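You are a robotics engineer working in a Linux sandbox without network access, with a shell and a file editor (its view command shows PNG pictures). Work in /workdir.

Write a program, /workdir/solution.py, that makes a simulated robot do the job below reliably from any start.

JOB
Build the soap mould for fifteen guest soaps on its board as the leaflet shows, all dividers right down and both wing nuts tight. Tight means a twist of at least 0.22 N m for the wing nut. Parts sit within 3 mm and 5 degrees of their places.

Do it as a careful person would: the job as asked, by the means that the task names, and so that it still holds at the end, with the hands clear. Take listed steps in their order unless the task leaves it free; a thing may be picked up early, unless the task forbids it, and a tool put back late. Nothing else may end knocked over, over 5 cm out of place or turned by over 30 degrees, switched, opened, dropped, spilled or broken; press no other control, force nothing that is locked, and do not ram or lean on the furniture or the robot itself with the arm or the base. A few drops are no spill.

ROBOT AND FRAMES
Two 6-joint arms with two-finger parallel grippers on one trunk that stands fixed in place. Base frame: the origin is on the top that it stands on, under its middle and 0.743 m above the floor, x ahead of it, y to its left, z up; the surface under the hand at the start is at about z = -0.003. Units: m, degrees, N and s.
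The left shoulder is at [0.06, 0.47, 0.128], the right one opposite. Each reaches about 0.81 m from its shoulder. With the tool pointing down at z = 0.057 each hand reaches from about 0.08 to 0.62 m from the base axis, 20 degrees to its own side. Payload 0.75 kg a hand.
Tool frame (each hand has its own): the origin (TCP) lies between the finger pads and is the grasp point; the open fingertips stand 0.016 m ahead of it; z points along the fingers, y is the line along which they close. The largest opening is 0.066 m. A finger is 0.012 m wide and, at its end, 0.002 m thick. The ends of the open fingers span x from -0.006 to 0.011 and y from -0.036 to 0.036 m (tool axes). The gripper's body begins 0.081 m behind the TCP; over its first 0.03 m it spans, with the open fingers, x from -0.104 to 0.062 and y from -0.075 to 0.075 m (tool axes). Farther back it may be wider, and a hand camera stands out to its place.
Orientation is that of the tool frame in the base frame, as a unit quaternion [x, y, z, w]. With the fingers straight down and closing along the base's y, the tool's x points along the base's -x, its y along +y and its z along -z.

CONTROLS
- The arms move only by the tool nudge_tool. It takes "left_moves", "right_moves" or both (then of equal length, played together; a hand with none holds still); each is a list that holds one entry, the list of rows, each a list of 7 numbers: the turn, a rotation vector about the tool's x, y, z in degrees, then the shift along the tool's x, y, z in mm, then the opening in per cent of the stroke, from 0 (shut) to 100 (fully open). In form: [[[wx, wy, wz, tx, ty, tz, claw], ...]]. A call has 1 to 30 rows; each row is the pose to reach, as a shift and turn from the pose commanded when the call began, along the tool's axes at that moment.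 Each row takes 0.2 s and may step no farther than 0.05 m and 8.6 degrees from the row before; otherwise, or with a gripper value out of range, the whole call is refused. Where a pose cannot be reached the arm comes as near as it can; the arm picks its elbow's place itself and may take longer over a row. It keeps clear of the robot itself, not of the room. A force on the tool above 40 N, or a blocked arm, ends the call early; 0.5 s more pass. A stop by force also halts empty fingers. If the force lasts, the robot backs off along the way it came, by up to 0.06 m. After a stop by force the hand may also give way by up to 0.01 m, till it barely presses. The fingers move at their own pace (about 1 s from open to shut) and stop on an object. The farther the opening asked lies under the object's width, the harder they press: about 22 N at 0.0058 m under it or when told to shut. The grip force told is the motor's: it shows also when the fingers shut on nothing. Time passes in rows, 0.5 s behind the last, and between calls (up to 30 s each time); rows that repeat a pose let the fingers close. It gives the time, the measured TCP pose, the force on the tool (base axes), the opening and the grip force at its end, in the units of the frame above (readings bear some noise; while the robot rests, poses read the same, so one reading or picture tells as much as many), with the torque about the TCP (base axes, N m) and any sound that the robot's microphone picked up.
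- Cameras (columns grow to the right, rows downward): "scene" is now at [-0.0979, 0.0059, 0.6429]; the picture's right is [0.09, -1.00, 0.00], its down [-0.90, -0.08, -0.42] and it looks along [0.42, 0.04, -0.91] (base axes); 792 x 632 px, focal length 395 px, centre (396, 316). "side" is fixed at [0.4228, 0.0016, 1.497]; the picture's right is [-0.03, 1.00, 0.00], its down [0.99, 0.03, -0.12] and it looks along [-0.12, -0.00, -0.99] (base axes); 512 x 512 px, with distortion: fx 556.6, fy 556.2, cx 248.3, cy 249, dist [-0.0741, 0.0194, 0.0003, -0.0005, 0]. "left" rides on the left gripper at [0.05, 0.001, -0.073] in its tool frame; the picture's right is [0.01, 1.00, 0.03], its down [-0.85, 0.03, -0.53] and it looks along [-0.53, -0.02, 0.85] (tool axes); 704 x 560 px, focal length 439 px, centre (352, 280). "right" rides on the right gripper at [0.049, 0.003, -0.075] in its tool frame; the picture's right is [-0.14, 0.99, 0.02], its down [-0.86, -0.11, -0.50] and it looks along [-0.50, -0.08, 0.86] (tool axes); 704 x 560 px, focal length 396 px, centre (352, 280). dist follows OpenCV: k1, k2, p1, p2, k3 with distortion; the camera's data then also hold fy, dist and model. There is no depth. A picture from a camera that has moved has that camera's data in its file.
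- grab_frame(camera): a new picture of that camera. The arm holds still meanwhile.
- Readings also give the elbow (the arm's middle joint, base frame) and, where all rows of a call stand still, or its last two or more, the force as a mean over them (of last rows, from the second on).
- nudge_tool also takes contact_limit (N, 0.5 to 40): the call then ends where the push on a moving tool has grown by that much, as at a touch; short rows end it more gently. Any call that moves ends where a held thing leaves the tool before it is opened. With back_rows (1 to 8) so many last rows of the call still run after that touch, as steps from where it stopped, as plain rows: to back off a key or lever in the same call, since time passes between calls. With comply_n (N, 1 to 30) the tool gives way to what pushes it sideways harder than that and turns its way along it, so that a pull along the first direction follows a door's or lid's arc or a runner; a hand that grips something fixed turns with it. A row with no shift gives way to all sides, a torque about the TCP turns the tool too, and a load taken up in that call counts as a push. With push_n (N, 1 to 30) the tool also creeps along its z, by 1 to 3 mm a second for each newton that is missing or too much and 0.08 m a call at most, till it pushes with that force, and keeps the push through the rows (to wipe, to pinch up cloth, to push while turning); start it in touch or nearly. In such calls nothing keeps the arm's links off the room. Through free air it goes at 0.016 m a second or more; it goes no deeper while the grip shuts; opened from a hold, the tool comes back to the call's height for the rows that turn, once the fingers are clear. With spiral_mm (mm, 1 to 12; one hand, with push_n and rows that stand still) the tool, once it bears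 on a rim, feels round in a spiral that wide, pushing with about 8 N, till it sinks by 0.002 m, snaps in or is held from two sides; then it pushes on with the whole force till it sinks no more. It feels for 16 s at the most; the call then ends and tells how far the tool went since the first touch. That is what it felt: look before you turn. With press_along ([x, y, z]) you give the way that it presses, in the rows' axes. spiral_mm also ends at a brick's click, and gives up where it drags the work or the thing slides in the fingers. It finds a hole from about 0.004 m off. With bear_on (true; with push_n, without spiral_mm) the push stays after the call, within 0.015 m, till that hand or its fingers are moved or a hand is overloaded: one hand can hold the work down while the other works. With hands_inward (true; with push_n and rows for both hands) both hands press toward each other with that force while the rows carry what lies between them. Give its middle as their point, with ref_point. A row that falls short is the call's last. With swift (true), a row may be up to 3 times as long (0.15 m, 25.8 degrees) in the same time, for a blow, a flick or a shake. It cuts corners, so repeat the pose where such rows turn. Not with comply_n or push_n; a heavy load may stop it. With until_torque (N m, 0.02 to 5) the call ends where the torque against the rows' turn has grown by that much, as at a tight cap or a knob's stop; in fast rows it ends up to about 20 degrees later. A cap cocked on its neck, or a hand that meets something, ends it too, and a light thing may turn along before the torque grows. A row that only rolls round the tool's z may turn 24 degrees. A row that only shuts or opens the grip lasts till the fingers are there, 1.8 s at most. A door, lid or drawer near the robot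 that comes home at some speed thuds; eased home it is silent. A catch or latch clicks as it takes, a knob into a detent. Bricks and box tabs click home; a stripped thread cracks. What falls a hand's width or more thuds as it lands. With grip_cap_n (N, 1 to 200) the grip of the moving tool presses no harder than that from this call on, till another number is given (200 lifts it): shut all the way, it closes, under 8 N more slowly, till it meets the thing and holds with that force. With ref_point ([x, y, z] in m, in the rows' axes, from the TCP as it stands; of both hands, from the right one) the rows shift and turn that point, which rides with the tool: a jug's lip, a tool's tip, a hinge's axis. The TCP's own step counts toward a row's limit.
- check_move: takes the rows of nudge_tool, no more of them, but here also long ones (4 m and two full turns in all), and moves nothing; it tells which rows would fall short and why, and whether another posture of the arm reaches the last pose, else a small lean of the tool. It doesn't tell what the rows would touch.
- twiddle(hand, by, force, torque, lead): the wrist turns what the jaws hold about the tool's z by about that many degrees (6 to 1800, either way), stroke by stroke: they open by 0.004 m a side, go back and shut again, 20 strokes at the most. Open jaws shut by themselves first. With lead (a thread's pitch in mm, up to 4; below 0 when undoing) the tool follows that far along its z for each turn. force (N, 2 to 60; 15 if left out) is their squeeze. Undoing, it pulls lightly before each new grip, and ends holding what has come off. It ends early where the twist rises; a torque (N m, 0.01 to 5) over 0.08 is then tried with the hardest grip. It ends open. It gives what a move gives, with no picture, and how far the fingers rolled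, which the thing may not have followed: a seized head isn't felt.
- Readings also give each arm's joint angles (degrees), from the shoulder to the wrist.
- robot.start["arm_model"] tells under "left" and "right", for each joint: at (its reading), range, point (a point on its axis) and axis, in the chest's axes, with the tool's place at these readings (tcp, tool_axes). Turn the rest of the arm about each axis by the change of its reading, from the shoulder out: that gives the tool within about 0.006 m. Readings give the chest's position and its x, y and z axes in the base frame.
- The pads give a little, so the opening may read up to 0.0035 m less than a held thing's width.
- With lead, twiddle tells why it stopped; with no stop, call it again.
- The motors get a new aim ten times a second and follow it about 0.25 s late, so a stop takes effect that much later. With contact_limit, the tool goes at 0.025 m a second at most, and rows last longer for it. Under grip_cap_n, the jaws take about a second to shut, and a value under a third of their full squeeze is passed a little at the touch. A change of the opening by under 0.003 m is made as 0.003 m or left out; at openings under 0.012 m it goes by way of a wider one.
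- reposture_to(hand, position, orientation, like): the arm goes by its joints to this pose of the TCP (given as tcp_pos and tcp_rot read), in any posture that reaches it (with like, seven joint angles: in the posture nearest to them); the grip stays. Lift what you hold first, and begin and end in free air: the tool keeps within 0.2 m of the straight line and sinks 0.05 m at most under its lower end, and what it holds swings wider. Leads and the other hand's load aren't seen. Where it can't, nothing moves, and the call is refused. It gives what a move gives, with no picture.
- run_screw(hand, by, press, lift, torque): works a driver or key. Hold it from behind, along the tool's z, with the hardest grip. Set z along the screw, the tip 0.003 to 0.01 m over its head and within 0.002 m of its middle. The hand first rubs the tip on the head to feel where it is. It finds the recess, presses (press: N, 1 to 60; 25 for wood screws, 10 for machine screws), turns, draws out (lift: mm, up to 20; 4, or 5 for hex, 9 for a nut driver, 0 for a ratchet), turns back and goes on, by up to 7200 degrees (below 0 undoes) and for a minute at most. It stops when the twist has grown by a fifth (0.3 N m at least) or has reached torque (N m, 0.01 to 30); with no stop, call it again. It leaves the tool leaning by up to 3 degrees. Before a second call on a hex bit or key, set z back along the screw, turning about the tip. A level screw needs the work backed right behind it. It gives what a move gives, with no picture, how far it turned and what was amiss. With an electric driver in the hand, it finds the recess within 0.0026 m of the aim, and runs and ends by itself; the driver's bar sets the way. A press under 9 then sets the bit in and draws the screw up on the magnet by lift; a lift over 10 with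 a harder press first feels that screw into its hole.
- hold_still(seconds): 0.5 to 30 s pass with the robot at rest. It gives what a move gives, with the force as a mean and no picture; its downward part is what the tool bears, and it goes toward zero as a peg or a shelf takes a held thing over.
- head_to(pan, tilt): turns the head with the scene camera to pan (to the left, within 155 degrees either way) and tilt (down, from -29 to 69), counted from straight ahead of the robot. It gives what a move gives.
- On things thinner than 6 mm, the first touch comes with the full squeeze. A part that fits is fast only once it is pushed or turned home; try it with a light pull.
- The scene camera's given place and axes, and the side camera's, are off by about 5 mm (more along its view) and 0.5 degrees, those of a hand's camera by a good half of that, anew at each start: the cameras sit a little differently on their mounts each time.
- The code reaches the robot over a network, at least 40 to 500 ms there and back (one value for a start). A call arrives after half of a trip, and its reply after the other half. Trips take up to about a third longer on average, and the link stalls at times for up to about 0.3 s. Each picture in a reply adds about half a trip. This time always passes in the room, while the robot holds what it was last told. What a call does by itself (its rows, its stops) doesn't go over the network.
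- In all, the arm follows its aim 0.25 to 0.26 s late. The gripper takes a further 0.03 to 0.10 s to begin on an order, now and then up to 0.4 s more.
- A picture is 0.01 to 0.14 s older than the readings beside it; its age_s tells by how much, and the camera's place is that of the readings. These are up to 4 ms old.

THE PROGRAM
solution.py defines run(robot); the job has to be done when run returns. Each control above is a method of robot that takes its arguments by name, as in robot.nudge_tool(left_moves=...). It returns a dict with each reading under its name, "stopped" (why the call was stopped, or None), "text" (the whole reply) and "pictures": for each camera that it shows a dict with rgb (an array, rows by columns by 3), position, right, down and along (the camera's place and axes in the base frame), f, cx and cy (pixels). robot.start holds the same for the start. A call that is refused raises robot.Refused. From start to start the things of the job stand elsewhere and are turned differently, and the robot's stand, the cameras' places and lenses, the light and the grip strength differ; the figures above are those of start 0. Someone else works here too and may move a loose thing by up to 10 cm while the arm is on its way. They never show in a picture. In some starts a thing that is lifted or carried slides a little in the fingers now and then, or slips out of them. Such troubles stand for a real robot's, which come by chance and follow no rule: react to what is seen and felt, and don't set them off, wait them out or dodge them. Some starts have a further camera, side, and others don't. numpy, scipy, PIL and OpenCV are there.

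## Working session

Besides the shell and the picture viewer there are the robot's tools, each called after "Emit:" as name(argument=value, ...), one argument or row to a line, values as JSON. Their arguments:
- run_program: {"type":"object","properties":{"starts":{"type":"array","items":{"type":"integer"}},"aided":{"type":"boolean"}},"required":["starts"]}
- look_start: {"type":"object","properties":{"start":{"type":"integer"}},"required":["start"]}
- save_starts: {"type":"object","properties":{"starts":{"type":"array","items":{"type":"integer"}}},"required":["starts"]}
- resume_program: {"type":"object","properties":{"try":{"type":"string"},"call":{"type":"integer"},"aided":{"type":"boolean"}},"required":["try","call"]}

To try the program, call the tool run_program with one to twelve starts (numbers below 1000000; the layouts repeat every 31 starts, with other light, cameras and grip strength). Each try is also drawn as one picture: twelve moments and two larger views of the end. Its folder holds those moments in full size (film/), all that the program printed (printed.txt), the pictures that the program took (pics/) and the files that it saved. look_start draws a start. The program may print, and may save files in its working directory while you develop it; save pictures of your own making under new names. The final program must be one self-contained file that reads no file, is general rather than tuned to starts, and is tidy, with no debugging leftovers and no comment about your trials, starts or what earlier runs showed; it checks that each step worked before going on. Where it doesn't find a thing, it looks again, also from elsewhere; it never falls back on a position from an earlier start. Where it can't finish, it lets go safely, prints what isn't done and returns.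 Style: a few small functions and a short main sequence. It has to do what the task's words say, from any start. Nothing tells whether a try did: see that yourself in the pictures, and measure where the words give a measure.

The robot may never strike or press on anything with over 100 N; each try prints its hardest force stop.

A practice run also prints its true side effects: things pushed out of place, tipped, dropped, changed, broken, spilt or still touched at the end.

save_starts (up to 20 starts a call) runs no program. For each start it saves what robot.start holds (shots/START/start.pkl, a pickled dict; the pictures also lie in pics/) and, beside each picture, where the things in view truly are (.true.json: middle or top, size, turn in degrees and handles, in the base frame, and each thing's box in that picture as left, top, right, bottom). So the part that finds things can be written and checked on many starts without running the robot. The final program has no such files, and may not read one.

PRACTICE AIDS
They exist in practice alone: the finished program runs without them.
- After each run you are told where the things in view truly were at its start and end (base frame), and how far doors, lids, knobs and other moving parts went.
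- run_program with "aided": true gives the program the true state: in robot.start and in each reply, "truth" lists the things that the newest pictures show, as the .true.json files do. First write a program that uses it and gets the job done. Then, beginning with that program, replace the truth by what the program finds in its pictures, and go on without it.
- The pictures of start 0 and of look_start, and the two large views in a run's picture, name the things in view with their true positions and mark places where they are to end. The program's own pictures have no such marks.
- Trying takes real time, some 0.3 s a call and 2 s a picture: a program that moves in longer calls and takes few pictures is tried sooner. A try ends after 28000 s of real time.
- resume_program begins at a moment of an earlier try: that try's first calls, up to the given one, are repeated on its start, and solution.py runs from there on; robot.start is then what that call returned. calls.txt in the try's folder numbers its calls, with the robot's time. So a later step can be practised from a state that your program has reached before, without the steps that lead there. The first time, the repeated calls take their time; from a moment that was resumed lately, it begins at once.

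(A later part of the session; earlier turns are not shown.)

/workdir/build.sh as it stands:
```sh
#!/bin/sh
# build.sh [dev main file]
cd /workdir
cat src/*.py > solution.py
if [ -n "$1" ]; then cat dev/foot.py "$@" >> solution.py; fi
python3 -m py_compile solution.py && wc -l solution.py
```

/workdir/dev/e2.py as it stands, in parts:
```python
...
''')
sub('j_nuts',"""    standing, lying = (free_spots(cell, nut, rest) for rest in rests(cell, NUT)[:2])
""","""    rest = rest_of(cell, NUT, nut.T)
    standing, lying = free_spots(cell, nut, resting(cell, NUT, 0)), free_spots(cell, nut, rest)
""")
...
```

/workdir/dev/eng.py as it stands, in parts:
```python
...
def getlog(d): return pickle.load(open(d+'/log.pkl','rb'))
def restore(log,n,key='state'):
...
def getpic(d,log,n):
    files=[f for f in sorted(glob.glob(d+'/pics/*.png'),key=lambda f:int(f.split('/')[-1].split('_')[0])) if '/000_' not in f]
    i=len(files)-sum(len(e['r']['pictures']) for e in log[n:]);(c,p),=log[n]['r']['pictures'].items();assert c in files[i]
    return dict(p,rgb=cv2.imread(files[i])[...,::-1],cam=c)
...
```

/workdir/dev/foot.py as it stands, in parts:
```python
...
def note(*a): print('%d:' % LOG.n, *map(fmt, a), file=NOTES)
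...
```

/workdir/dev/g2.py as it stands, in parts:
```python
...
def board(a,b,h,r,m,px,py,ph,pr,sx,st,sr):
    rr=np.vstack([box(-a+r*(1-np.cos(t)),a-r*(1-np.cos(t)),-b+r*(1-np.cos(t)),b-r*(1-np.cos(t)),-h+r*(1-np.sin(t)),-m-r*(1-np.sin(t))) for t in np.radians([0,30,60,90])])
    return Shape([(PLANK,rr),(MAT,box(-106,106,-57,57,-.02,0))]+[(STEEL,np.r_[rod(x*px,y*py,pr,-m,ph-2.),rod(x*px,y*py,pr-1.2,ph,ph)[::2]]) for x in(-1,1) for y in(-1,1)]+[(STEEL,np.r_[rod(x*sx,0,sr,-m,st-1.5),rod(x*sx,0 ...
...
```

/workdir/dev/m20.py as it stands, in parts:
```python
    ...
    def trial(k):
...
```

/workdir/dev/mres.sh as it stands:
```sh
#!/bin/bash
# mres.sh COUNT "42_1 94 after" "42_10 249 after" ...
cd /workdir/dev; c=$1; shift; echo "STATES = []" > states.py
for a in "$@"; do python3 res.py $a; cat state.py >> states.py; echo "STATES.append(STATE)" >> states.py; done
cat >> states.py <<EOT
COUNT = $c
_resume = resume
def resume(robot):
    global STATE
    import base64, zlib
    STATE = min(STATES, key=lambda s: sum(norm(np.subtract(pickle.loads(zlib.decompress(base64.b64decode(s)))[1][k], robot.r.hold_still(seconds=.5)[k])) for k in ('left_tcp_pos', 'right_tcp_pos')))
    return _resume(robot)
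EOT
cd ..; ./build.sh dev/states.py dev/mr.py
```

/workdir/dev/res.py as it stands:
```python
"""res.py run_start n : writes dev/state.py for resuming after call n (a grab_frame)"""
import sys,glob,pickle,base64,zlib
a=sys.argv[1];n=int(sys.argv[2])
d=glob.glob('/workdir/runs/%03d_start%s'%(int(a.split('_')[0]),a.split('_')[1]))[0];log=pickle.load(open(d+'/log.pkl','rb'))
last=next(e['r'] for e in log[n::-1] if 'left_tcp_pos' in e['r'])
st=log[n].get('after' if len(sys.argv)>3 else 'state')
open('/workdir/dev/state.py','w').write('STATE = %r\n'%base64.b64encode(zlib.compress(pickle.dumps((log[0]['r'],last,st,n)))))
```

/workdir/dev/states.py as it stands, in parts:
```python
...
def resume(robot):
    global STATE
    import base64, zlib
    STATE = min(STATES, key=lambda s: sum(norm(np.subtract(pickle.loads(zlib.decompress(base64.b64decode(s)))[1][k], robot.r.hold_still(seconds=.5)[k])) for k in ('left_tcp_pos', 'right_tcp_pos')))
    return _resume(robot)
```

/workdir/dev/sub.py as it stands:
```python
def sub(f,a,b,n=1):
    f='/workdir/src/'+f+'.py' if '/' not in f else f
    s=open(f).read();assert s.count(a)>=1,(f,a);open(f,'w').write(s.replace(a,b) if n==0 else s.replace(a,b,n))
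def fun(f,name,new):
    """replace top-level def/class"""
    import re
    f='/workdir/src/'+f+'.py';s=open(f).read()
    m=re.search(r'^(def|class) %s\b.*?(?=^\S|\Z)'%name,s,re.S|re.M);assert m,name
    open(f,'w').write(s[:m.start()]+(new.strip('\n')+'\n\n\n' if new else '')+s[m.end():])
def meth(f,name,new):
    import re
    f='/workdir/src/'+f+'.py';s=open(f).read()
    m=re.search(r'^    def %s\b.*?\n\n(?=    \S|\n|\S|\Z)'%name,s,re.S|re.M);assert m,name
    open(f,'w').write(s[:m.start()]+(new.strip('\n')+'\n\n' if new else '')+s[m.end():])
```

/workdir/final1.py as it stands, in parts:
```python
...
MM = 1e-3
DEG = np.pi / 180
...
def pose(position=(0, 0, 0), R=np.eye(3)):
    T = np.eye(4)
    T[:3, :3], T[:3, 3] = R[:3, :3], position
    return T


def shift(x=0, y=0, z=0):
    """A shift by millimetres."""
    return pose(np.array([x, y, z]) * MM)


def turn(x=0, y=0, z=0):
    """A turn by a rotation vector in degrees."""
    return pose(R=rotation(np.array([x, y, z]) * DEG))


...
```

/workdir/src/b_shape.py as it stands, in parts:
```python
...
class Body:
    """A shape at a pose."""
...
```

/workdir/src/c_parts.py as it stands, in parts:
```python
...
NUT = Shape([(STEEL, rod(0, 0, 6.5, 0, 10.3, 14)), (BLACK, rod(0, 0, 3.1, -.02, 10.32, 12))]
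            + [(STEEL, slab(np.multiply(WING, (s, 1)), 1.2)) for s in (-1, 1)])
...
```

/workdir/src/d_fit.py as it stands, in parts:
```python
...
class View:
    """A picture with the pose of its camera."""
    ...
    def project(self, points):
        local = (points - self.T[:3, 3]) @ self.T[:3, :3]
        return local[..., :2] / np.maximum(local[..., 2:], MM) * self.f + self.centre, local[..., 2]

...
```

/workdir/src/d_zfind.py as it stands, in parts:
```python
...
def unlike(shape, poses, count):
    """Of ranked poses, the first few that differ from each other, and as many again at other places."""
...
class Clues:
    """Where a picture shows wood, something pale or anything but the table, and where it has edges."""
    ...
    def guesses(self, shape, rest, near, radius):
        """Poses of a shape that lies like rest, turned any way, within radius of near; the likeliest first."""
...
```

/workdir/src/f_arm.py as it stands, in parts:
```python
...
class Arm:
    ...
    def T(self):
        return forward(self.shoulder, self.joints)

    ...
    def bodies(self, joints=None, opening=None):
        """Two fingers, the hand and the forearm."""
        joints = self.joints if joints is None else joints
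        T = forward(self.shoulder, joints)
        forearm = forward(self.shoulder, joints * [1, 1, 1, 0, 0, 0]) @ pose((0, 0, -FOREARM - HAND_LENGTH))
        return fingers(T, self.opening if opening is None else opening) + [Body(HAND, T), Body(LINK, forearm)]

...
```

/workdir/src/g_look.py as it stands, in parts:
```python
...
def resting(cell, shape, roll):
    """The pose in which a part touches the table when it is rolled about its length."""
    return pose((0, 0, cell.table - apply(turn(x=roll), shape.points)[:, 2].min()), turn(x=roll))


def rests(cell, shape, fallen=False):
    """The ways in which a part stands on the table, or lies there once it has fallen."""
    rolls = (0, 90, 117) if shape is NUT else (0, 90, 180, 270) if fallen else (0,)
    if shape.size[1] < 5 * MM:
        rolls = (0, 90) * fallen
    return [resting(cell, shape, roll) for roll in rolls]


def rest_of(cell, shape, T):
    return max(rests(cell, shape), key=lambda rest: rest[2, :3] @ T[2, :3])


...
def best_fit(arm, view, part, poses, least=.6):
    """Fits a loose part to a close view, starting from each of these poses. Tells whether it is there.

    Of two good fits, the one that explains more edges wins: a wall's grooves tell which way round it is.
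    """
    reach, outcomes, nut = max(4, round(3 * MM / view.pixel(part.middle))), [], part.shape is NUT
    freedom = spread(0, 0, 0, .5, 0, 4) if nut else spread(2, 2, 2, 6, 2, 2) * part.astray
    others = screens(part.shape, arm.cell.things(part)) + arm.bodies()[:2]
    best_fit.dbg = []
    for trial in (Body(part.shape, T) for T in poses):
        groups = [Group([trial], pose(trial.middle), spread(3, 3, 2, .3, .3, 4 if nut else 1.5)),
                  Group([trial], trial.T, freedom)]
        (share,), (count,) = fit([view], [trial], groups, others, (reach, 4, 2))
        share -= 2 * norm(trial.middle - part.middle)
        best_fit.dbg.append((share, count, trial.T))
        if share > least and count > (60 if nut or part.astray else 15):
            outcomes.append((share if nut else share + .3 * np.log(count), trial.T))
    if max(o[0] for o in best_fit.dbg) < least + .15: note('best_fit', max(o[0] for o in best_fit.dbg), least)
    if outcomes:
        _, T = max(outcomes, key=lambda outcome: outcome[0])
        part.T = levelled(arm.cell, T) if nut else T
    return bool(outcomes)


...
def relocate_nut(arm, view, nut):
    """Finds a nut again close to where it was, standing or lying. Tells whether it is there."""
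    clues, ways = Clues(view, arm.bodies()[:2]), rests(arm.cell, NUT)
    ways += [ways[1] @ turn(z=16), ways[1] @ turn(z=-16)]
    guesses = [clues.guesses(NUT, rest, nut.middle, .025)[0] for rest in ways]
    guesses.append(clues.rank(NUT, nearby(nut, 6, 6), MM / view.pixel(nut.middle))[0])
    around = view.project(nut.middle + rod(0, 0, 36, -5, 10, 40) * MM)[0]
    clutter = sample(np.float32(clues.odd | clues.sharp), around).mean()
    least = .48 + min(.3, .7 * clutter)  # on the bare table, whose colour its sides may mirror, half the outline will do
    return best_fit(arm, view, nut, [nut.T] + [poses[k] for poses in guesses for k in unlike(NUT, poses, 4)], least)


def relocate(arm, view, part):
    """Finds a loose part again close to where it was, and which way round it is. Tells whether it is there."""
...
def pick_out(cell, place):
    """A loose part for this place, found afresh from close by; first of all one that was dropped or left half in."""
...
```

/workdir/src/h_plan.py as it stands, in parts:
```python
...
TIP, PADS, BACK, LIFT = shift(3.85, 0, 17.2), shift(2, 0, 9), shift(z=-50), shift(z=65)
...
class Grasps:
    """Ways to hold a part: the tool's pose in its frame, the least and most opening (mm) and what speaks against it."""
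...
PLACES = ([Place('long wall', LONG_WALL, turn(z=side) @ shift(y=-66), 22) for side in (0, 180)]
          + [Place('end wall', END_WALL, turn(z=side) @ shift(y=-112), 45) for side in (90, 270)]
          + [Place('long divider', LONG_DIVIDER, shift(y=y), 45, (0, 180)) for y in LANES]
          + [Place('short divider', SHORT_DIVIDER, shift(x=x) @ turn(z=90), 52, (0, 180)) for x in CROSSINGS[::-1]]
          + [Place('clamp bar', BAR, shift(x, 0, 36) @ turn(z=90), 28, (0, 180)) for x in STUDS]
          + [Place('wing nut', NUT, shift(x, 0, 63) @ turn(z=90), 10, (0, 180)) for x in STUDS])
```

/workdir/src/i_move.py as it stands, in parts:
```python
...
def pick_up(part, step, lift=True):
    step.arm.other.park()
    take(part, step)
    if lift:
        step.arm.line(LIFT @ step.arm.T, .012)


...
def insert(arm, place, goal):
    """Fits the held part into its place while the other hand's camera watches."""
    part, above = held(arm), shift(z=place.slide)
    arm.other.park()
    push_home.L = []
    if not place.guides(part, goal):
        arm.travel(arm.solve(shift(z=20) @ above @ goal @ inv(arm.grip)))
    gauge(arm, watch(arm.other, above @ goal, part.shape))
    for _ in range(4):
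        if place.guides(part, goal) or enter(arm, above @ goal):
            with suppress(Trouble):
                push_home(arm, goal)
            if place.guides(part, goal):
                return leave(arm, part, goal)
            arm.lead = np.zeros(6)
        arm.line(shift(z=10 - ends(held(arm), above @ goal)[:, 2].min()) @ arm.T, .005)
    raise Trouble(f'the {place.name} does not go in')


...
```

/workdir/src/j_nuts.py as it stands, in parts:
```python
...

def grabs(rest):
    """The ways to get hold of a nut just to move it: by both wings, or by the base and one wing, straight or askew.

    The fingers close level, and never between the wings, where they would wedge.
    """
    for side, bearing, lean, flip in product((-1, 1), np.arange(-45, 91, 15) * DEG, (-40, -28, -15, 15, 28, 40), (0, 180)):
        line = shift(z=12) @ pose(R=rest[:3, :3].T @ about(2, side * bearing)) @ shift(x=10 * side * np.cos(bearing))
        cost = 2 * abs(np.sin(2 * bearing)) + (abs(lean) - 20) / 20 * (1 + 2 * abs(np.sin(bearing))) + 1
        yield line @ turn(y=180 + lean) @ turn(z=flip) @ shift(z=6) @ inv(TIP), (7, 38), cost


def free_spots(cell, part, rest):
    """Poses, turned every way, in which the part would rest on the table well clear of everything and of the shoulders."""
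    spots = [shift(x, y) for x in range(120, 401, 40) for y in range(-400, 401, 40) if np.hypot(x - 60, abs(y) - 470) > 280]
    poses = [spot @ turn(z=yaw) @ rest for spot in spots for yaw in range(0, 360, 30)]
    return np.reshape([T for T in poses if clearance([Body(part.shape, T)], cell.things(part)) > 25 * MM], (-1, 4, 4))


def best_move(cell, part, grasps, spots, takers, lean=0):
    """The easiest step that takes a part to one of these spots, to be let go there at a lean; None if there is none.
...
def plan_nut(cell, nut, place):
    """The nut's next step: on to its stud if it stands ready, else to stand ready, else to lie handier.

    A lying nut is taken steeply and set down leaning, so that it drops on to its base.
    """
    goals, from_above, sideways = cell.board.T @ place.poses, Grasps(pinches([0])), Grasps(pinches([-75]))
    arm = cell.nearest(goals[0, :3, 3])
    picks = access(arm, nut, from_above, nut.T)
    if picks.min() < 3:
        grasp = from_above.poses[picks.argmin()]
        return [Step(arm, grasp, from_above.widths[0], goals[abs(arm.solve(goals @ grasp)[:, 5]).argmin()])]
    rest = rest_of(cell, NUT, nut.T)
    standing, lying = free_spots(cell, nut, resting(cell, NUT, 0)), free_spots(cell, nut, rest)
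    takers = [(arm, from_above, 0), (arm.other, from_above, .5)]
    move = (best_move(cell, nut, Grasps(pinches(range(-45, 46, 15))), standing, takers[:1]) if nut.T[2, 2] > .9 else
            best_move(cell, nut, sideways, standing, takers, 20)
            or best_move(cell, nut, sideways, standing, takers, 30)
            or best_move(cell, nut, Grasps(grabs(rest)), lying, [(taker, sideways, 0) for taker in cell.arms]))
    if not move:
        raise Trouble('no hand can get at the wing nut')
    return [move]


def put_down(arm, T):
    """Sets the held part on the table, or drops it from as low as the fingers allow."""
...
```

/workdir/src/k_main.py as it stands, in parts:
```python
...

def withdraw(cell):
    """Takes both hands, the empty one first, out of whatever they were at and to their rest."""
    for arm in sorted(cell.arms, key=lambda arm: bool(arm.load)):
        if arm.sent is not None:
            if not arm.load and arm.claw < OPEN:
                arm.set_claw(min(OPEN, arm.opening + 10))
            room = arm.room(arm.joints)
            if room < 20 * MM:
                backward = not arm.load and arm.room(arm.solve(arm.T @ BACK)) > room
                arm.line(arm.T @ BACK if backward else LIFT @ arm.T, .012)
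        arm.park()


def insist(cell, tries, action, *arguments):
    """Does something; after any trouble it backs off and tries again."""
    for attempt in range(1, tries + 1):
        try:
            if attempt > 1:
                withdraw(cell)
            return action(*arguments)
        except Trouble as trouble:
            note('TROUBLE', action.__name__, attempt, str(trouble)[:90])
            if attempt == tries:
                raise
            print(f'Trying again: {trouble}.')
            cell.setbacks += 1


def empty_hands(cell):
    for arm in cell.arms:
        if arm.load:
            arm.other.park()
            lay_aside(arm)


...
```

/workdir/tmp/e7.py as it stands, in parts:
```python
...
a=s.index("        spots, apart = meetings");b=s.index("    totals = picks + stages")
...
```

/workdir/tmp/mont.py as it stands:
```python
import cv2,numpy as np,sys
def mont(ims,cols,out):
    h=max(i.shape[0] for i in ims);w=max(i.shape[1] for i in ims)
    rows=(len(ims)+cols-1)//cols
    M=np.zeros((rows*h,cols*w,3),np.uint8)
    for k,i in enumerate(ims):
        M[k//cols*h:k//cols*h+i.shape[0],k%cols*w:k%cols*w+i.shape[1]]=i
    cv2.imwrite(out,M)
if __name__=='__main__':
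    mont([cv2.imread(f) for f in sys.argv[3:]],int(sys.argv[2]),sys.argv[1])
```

View /workdir/tmp/m.png

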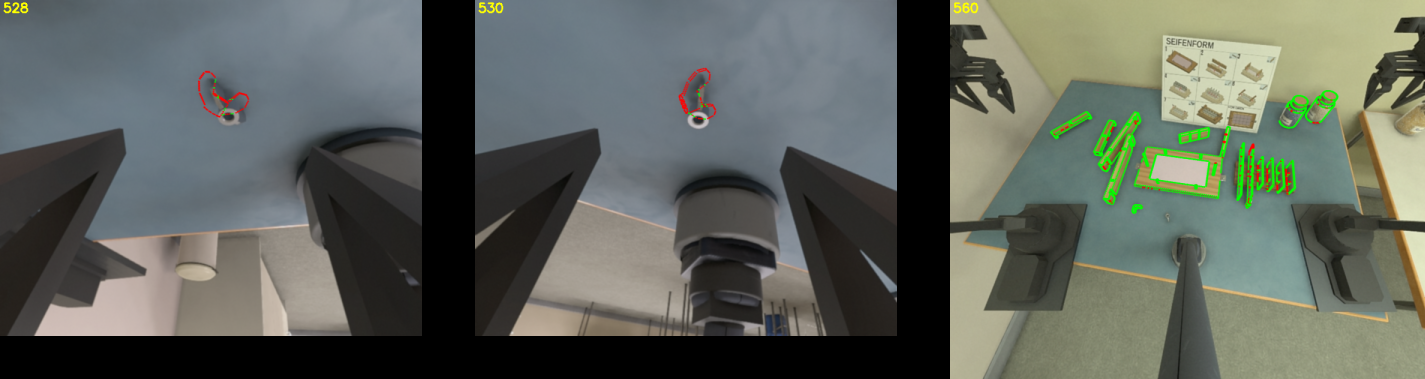

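```bash
cd /workdir/dev && cat > q7.py <<'E'
from eng import *
d='/workdir/runs/053_start1011';log=getlog(d);ims=[]
for m in (528,530,557,569):
    c=restore(log,m);p=getpic(d,log,m);arm=c.arms[p['cam']=='right'];v=View(p,arm.T@arm.mount)
    x,y=v.project(np.array([[.121,.07,-.006]]))[0][0].astype(int)
    ims.append(cv2.resize(p['rgb'][y-60:y+60,x-55:x+55,::-1],None,fx=3,fy=3,interpolation=cv2.INTER_CUBIC))
    nut=Body(NUT,pose((.121,.07,0))@resting(c,NUT,90))
    clues=Clues(v,arm.bodies()[:2]);poses=clues.guesses(NUT,resting(c,NUT,180),nut.middle,.025)[0]
    print(m,best_fit(arm,v,nut,[poses[k] for k in unlike(NUT,poses,4)],.48),[(round(float(a),2),round(b)) for a,b,_ in best_fit.dbg])
mont(ims,4,'/workdir/tmp/m.png')
E
python3 q7.py
```

```text
528 True [(0.47, 162), (0.38, 162), (0.23, 159), (0.77, 161)]
530 True [(0.84, 113), (0.84, 113), (0.44, 109), (0.65, 125)]
557 True [(0.83, 114), (0.83, 114), (0.41, 105), (0.68, 131)]
569 True [(0.25, 161), (0.33, 151), (0.44, 154), (0.61, 158)]
```

View /workdir/tmp/m.png

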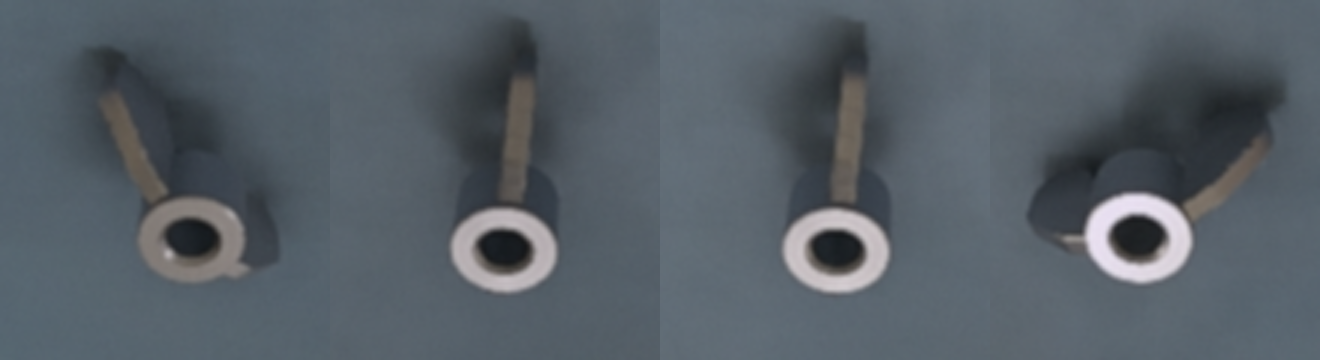

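```bash
cd /workdir/dev && cat > e6.py <<'E'
from sub import *
sub('g_look',"""    rolls = (0, 90, 117) if shape is NUT else (0, 90, 180, 270) if fallen else (0,)
""","""    rolls = (0, 90, 117) + (180,) * fallen if shape is NUT else (0,) + (90, 180, 270) * fallen
""")
sub('g_look',"max(rests(cell, shape), key","max(rests(cell, shape, fallen=True), key")
sub('g_look',"rests(arm.cell, NUT)\n","rests(arm.cell, NUT, fallen=True)\n")
sub('g_look','"""Finds a nut again close to where it was, standing or lying. Tells','"""Finds a nut again close to where it was, whichever way up it is. Tells')
fun('j_nuts','grabs','''
def grabs(rest):
    """The ways to get hold of a nut just to move it: across one wing, by both wings, or askew.

    The fingers close level, and never right between the wings, where they would wedge.
    """
    risks = {-45: .5, -30: .5, -15: .7, 0: 1.2, 45: 3, 60: 3, 75: 1.5, 90: 0}  # by degrees off the nut's axis
    for side, bearing, lean, flip in product((-1, 1), risks, (-40, -28, -15, 15, 28, 40), (0, 180)):
        line = shift(z=12) @ pose(R=rest.T) @ turn(z=side * bearing) @ shift(x=10 * side * np.cos(bearing * DEG))
        cost = .25 + risks[bearing] + (abs(lean) - 15) / (7 if bearing > 0 else 40)
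        yield line @ turn(y=180 + lean) @ turn(z=flip) @ shift(z=6) @ inv(TIP), (7, 38), cost
''')
sub('j_nuts',"""    rest = rest_of(cell, NUT, nut.T)
    standing, lying = free_spots(cell, nut, resting(cell, NUT, 0)), free_spots(cell, nut, rest)
""","""    standing, lying = (free_spots(cell, nut, rest) for rest in rests(cell, NUT)[:2])
    anyhow, overturned = Grasps(grabs(rest_of(cell, NUT, nut.T))), np.arcsin(np.clip(-nut.T[2, 2], 0, .8)) / DEG
""")
sub('j_nuts',"or best_move(cell, nut, Grasps(grabs(rest)), lying, [(taker, sideways, 0) for taker in cell.arms]))","or best_move(cell, nut, anyhow, lying, [(taker, sideways, 0) for taker in cell.arms], overturned))")
E
python3 e6.py; cat > q8.py <<'E'
from eng import *
L=[]
for d in sorted(glob.glob('/workdir/runs/040_*')+glob.glob('/workdir/runs/038_*'))[int(sys.argv[1])::2]:
    log=getlog(d)
    for m,e in enumerate(log):
        if e['name']!='grab_frame' or e['kw']['camera']=='scene' or 'after' not in e or len(e['state']['mould'])<13: continue
        if any(a['load'] is not None for a in e['state']['arms']) or len(e['after']['loose'])!=len(e['state']['loose']): continue
        k=[i for i,(a,b) in enumerate(zip(e['state']['loose'],e['after']['loose'])) if a[0]=='NUT' and not np.allclose(a[1],b[1])]
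        if not k: continue
        c=restore(log,m);p=getpic(d,log,m);arm=c.arms[p['cam']=='right'];v=View(p,arm.T@arm.mount);nut=c.loose[k[0]]
        relocate(arm,v,nut)
        up=max([a for a,b,T in best_fit.dbg if T[2,2]<-.9 and b>60],default=0);ot=max([a for a,b,T in best_fit.dbg if T[2,2]>-.9 and b>60],default=0)
        L.append((round(float(ot-up),2),round(float(ot),2),round(float(e['after']['loose'][k[0]][1][2,2]),1),d[-11:],m))
print(len(L),sorted(L)[:8])
E
(OMP_NUM_THREADS=1 timeout 560 python3 q8.py 0 & OMP_NUM_THREADS=1 timeout 560 python3 q8.py 1; wait)
```

```text
120 [(0.02, 0.5, 1.0, '40_start102', 1510), (0.02, 0.73, 1.0, '038_start77', 1123), (0.06, 0.51, 0.0, '40_start102', 1514), (0.1, 0.79, 1.0, '040_start96', 1350), (0.12, 0.82, 1.0, '40_start100', 1318), (0.13, 0.65, 1.0, '040_start98', 1160), (0.13, 0.88, 1.0, '40_start102', 1609), (0.14, 0.55, 1.0, '40_start102', 1268)]
127 [(-0.04, 0.29, 0.0, '038_start74', 1581), (-0.03, 0.58, 1.0, '038_start74', 1964), (0.12, 0.57, 1.0, '038_start74', 1555), (0.13, 0.73, 1.0, '040_start99', 1529), (0.13, 0.77, 1.0, '040_start99', 1171), (0.14, 0.78, 1.0, '040_start95', 1481), (0.18, 0.79, 1.0, '038_start78', 1306), (0.19, 0.8, 1.0, '038_start54', 1555)]
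```

```bash
cd /workdir/dev && cat > e7.py <<'E'
from sub import *
sub('g_look',"share -= 2 * norm(trial.middle - part.middle)","share -= 2 * norm(trial.middle - part.middle) + .1 * (nut and trial.T[2, 2] < -.9)  # it seldom stands on its wings")
E
python3 e7.py; cat > mn.py <<'E'
def main(robot):
    cell = resume(robot); place = PLACES[-1]
    near = min((b for b in cell.loose if b.shape is NUT), key=lambda b: norm(b.middle - cell.arms[0].T[:3, 3]))
    for b in cell.loose:
        if b.shape is NUT and b is not near: b.tries = 2
    def once():
        empty_hands(cell)
        for _ in range(5):
            part = pick_out(cell, place); part.tries += 1
            step, = plan_nut(cell, part, place)
            note('PLAN', part.middle / MM, part.T[2, :3], step.arm.side, round(np.arccos(-step.grasp[2, 2]) / DEG), step.T[:3, 3] / MM, step.T[2, :3])
            if step.T[2, 3] > cell.board.T[2, 3] + .02: return
            pick_up(part, step); note('grip', step.arm.opening); put_down(step.arm, step.T); part.tries = 0
    insist(cell, 4, once); withdraw(cell)
E
./mres.sh 1 "53_1011 530 after" >/dev/null; cd ..; ./build.sh dev/states.py dev/mn.py
```

```text
1915 solution.py
```

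Emit:
resume_program(
  try="053_start1011",
  call=530,
)

```text
start 1011: the program ran to its end; ended at 997 s after 238 calls; force stops 0; side effects: none; picture: runs/054_start1011/film.png
truly, at the start (base frame, m): long wall middle [0.312, 0.259, 0.014], turned -9.0 degrees; end wall middle [0.467, -0.022, 0.014], turned -73.0 degrees; long wall middle [0.443, 0.277, 0.014], turned -21.0 degrees; end wall middle [0.433, -0.147, 0.014], turned -15.0 degrees; long divider middle [0.292, -0.192, 0.021], turned -9.0 degrees; long divider middle [0.263, -0.223, 0.021], turned -10.0 degrees; short divider middle [0.281, -0.263, 0.021], turned -9.0 degrees; short divider middle [0.275, -0.299, 0.021], turned -9.0 degrees; short divider middle [0.269, -0.334, 0.021], turned -9.0 degrees; short divider middle [0.263, -0.37, 0.021], turned -9.0 degrees; clamp bar middle [0.469, 0.353, 0.002], turned -100.0 degrees; clamp bar middle [0.541, 0.514, 0.002], turned 43.0 degrees; wing nut middle [0.184, 0.398, -0.002], turned -167.0 degrees; wing nut middle [0.325, 0.413, -0.002], turned 25.0 degrees; leaflet middle [0.63, -0.102, 0.124], turned -101.0 degrees; cornflower jar middle [0.566, -0.441, 0.048], turned -147.0 degrees
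truly, at the end (base frame, m): long wall middle [0.312, 0.259, 0.014], turned -9.0 degrees; end wall middle [0.467, -0.022, 0.014], turned -73.0 degrees; long wall middle [0.443, 0.277, 0.014], turned -21.0 degrees; end wall middle [0.433, -0.147, 0.014], turned -15.0 degrees; long divider middle [0.292, -0.192, 0.021], turned -9.0 degrees; long divider middle [0.263, -0.223, 0.021], turned -10.0 degrees; short divider middle [0.281, -0.263, 0.021], turned -9.0 degrees; short divider middle [0.275, -0.299, 0.021], turned -9.0 degrees; short divider middle [0.269, -0.334, 0.021], turned -9.0 degrees; short divider middle [0.263, -0.37, 0.021], turned -9.0 degrees; clamp bar middle [0.469, 0.353, 0.002], turned -100.0 degrees; clamp bar middle [0.541, 0.514, 0.002], turned 43.0 degrees; wing nut middle [0.154, 0.122, 0.001], turned 105.0 degrees; wing nut middle [0.343, 0.415, -0.002], turned -157.0 degrees; cornflower jar middle [0.566, -0.441, 0.048], turned -147.0 degrees; soap flake jar middle [0.594, -0.567, 0.048], turned -174.0 degrees
```

```bash
cd /workdir && cat runs/054*/notes.txt
```

```text
532: best_fit .44 .48
691: PLAN [122.6 68.5 -1.1] [.00 .00 -1.0] left 165 [120.0 80.0 -9.3] [.00 .60 -.80]
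693: best_fit .61 .48
700: grip 34.6
743: PLAN [119.2 81.8 -11.1] [.00 1.0 .00] left 75 [160.0 120.0 -15.6] [.00 .34 .94]
754: grip 33.4
764: PLAN [151.7 119.0 -5.2] [.00 .00 1.0] left 0 [322.2 153.4 64.4] [.00 .00 1.0]
766: wall 116 cpu 29 clock 997.3
```

```bash
cd /workdir/dev && cat > e8.py <<'E'
from sub import *
sub('k_main',"""def withdraw(cell):""","""FAILURES = (Trouble, ValueError, IndexError)  # the last two arise where a fit or a choice has nothing to go on


def withdraw(cell):""")
sub('k_main',"except Trouble as trouble","except FAILURES as trouble",0)
sub('k_main',"suppress(Trouble)","suppress(*FAILURES)")
E
python3 e8.py; cd ..; rm -rf src_bak5; cp -r src src_bak5; python3 mkfinal.py; ./build.sh dev/m0.py; cat dev/tb.sh
```

```text
1809 lines; over 130: []
unused {'run', '_', '__init__'}
undefined set()
1895 solution.py
#!/bin/bash
# tb.sh 036 : troubles per start
for d in /workdir/runs/$1*; do echo -n "== ${d#*start} "; grep -E "TROUBLE|LETDOWN|ROOM|Error" $d/notes.txt | grep -v "no longer in the hand" | sed 's/TROUBLE //; s/stopped in row [0-9]* //' | cut -c1-62 | awk '{k=$4$5$6$7; if (k==p) next; p=k; print}' | tr '\n' ';'; echo; done
```

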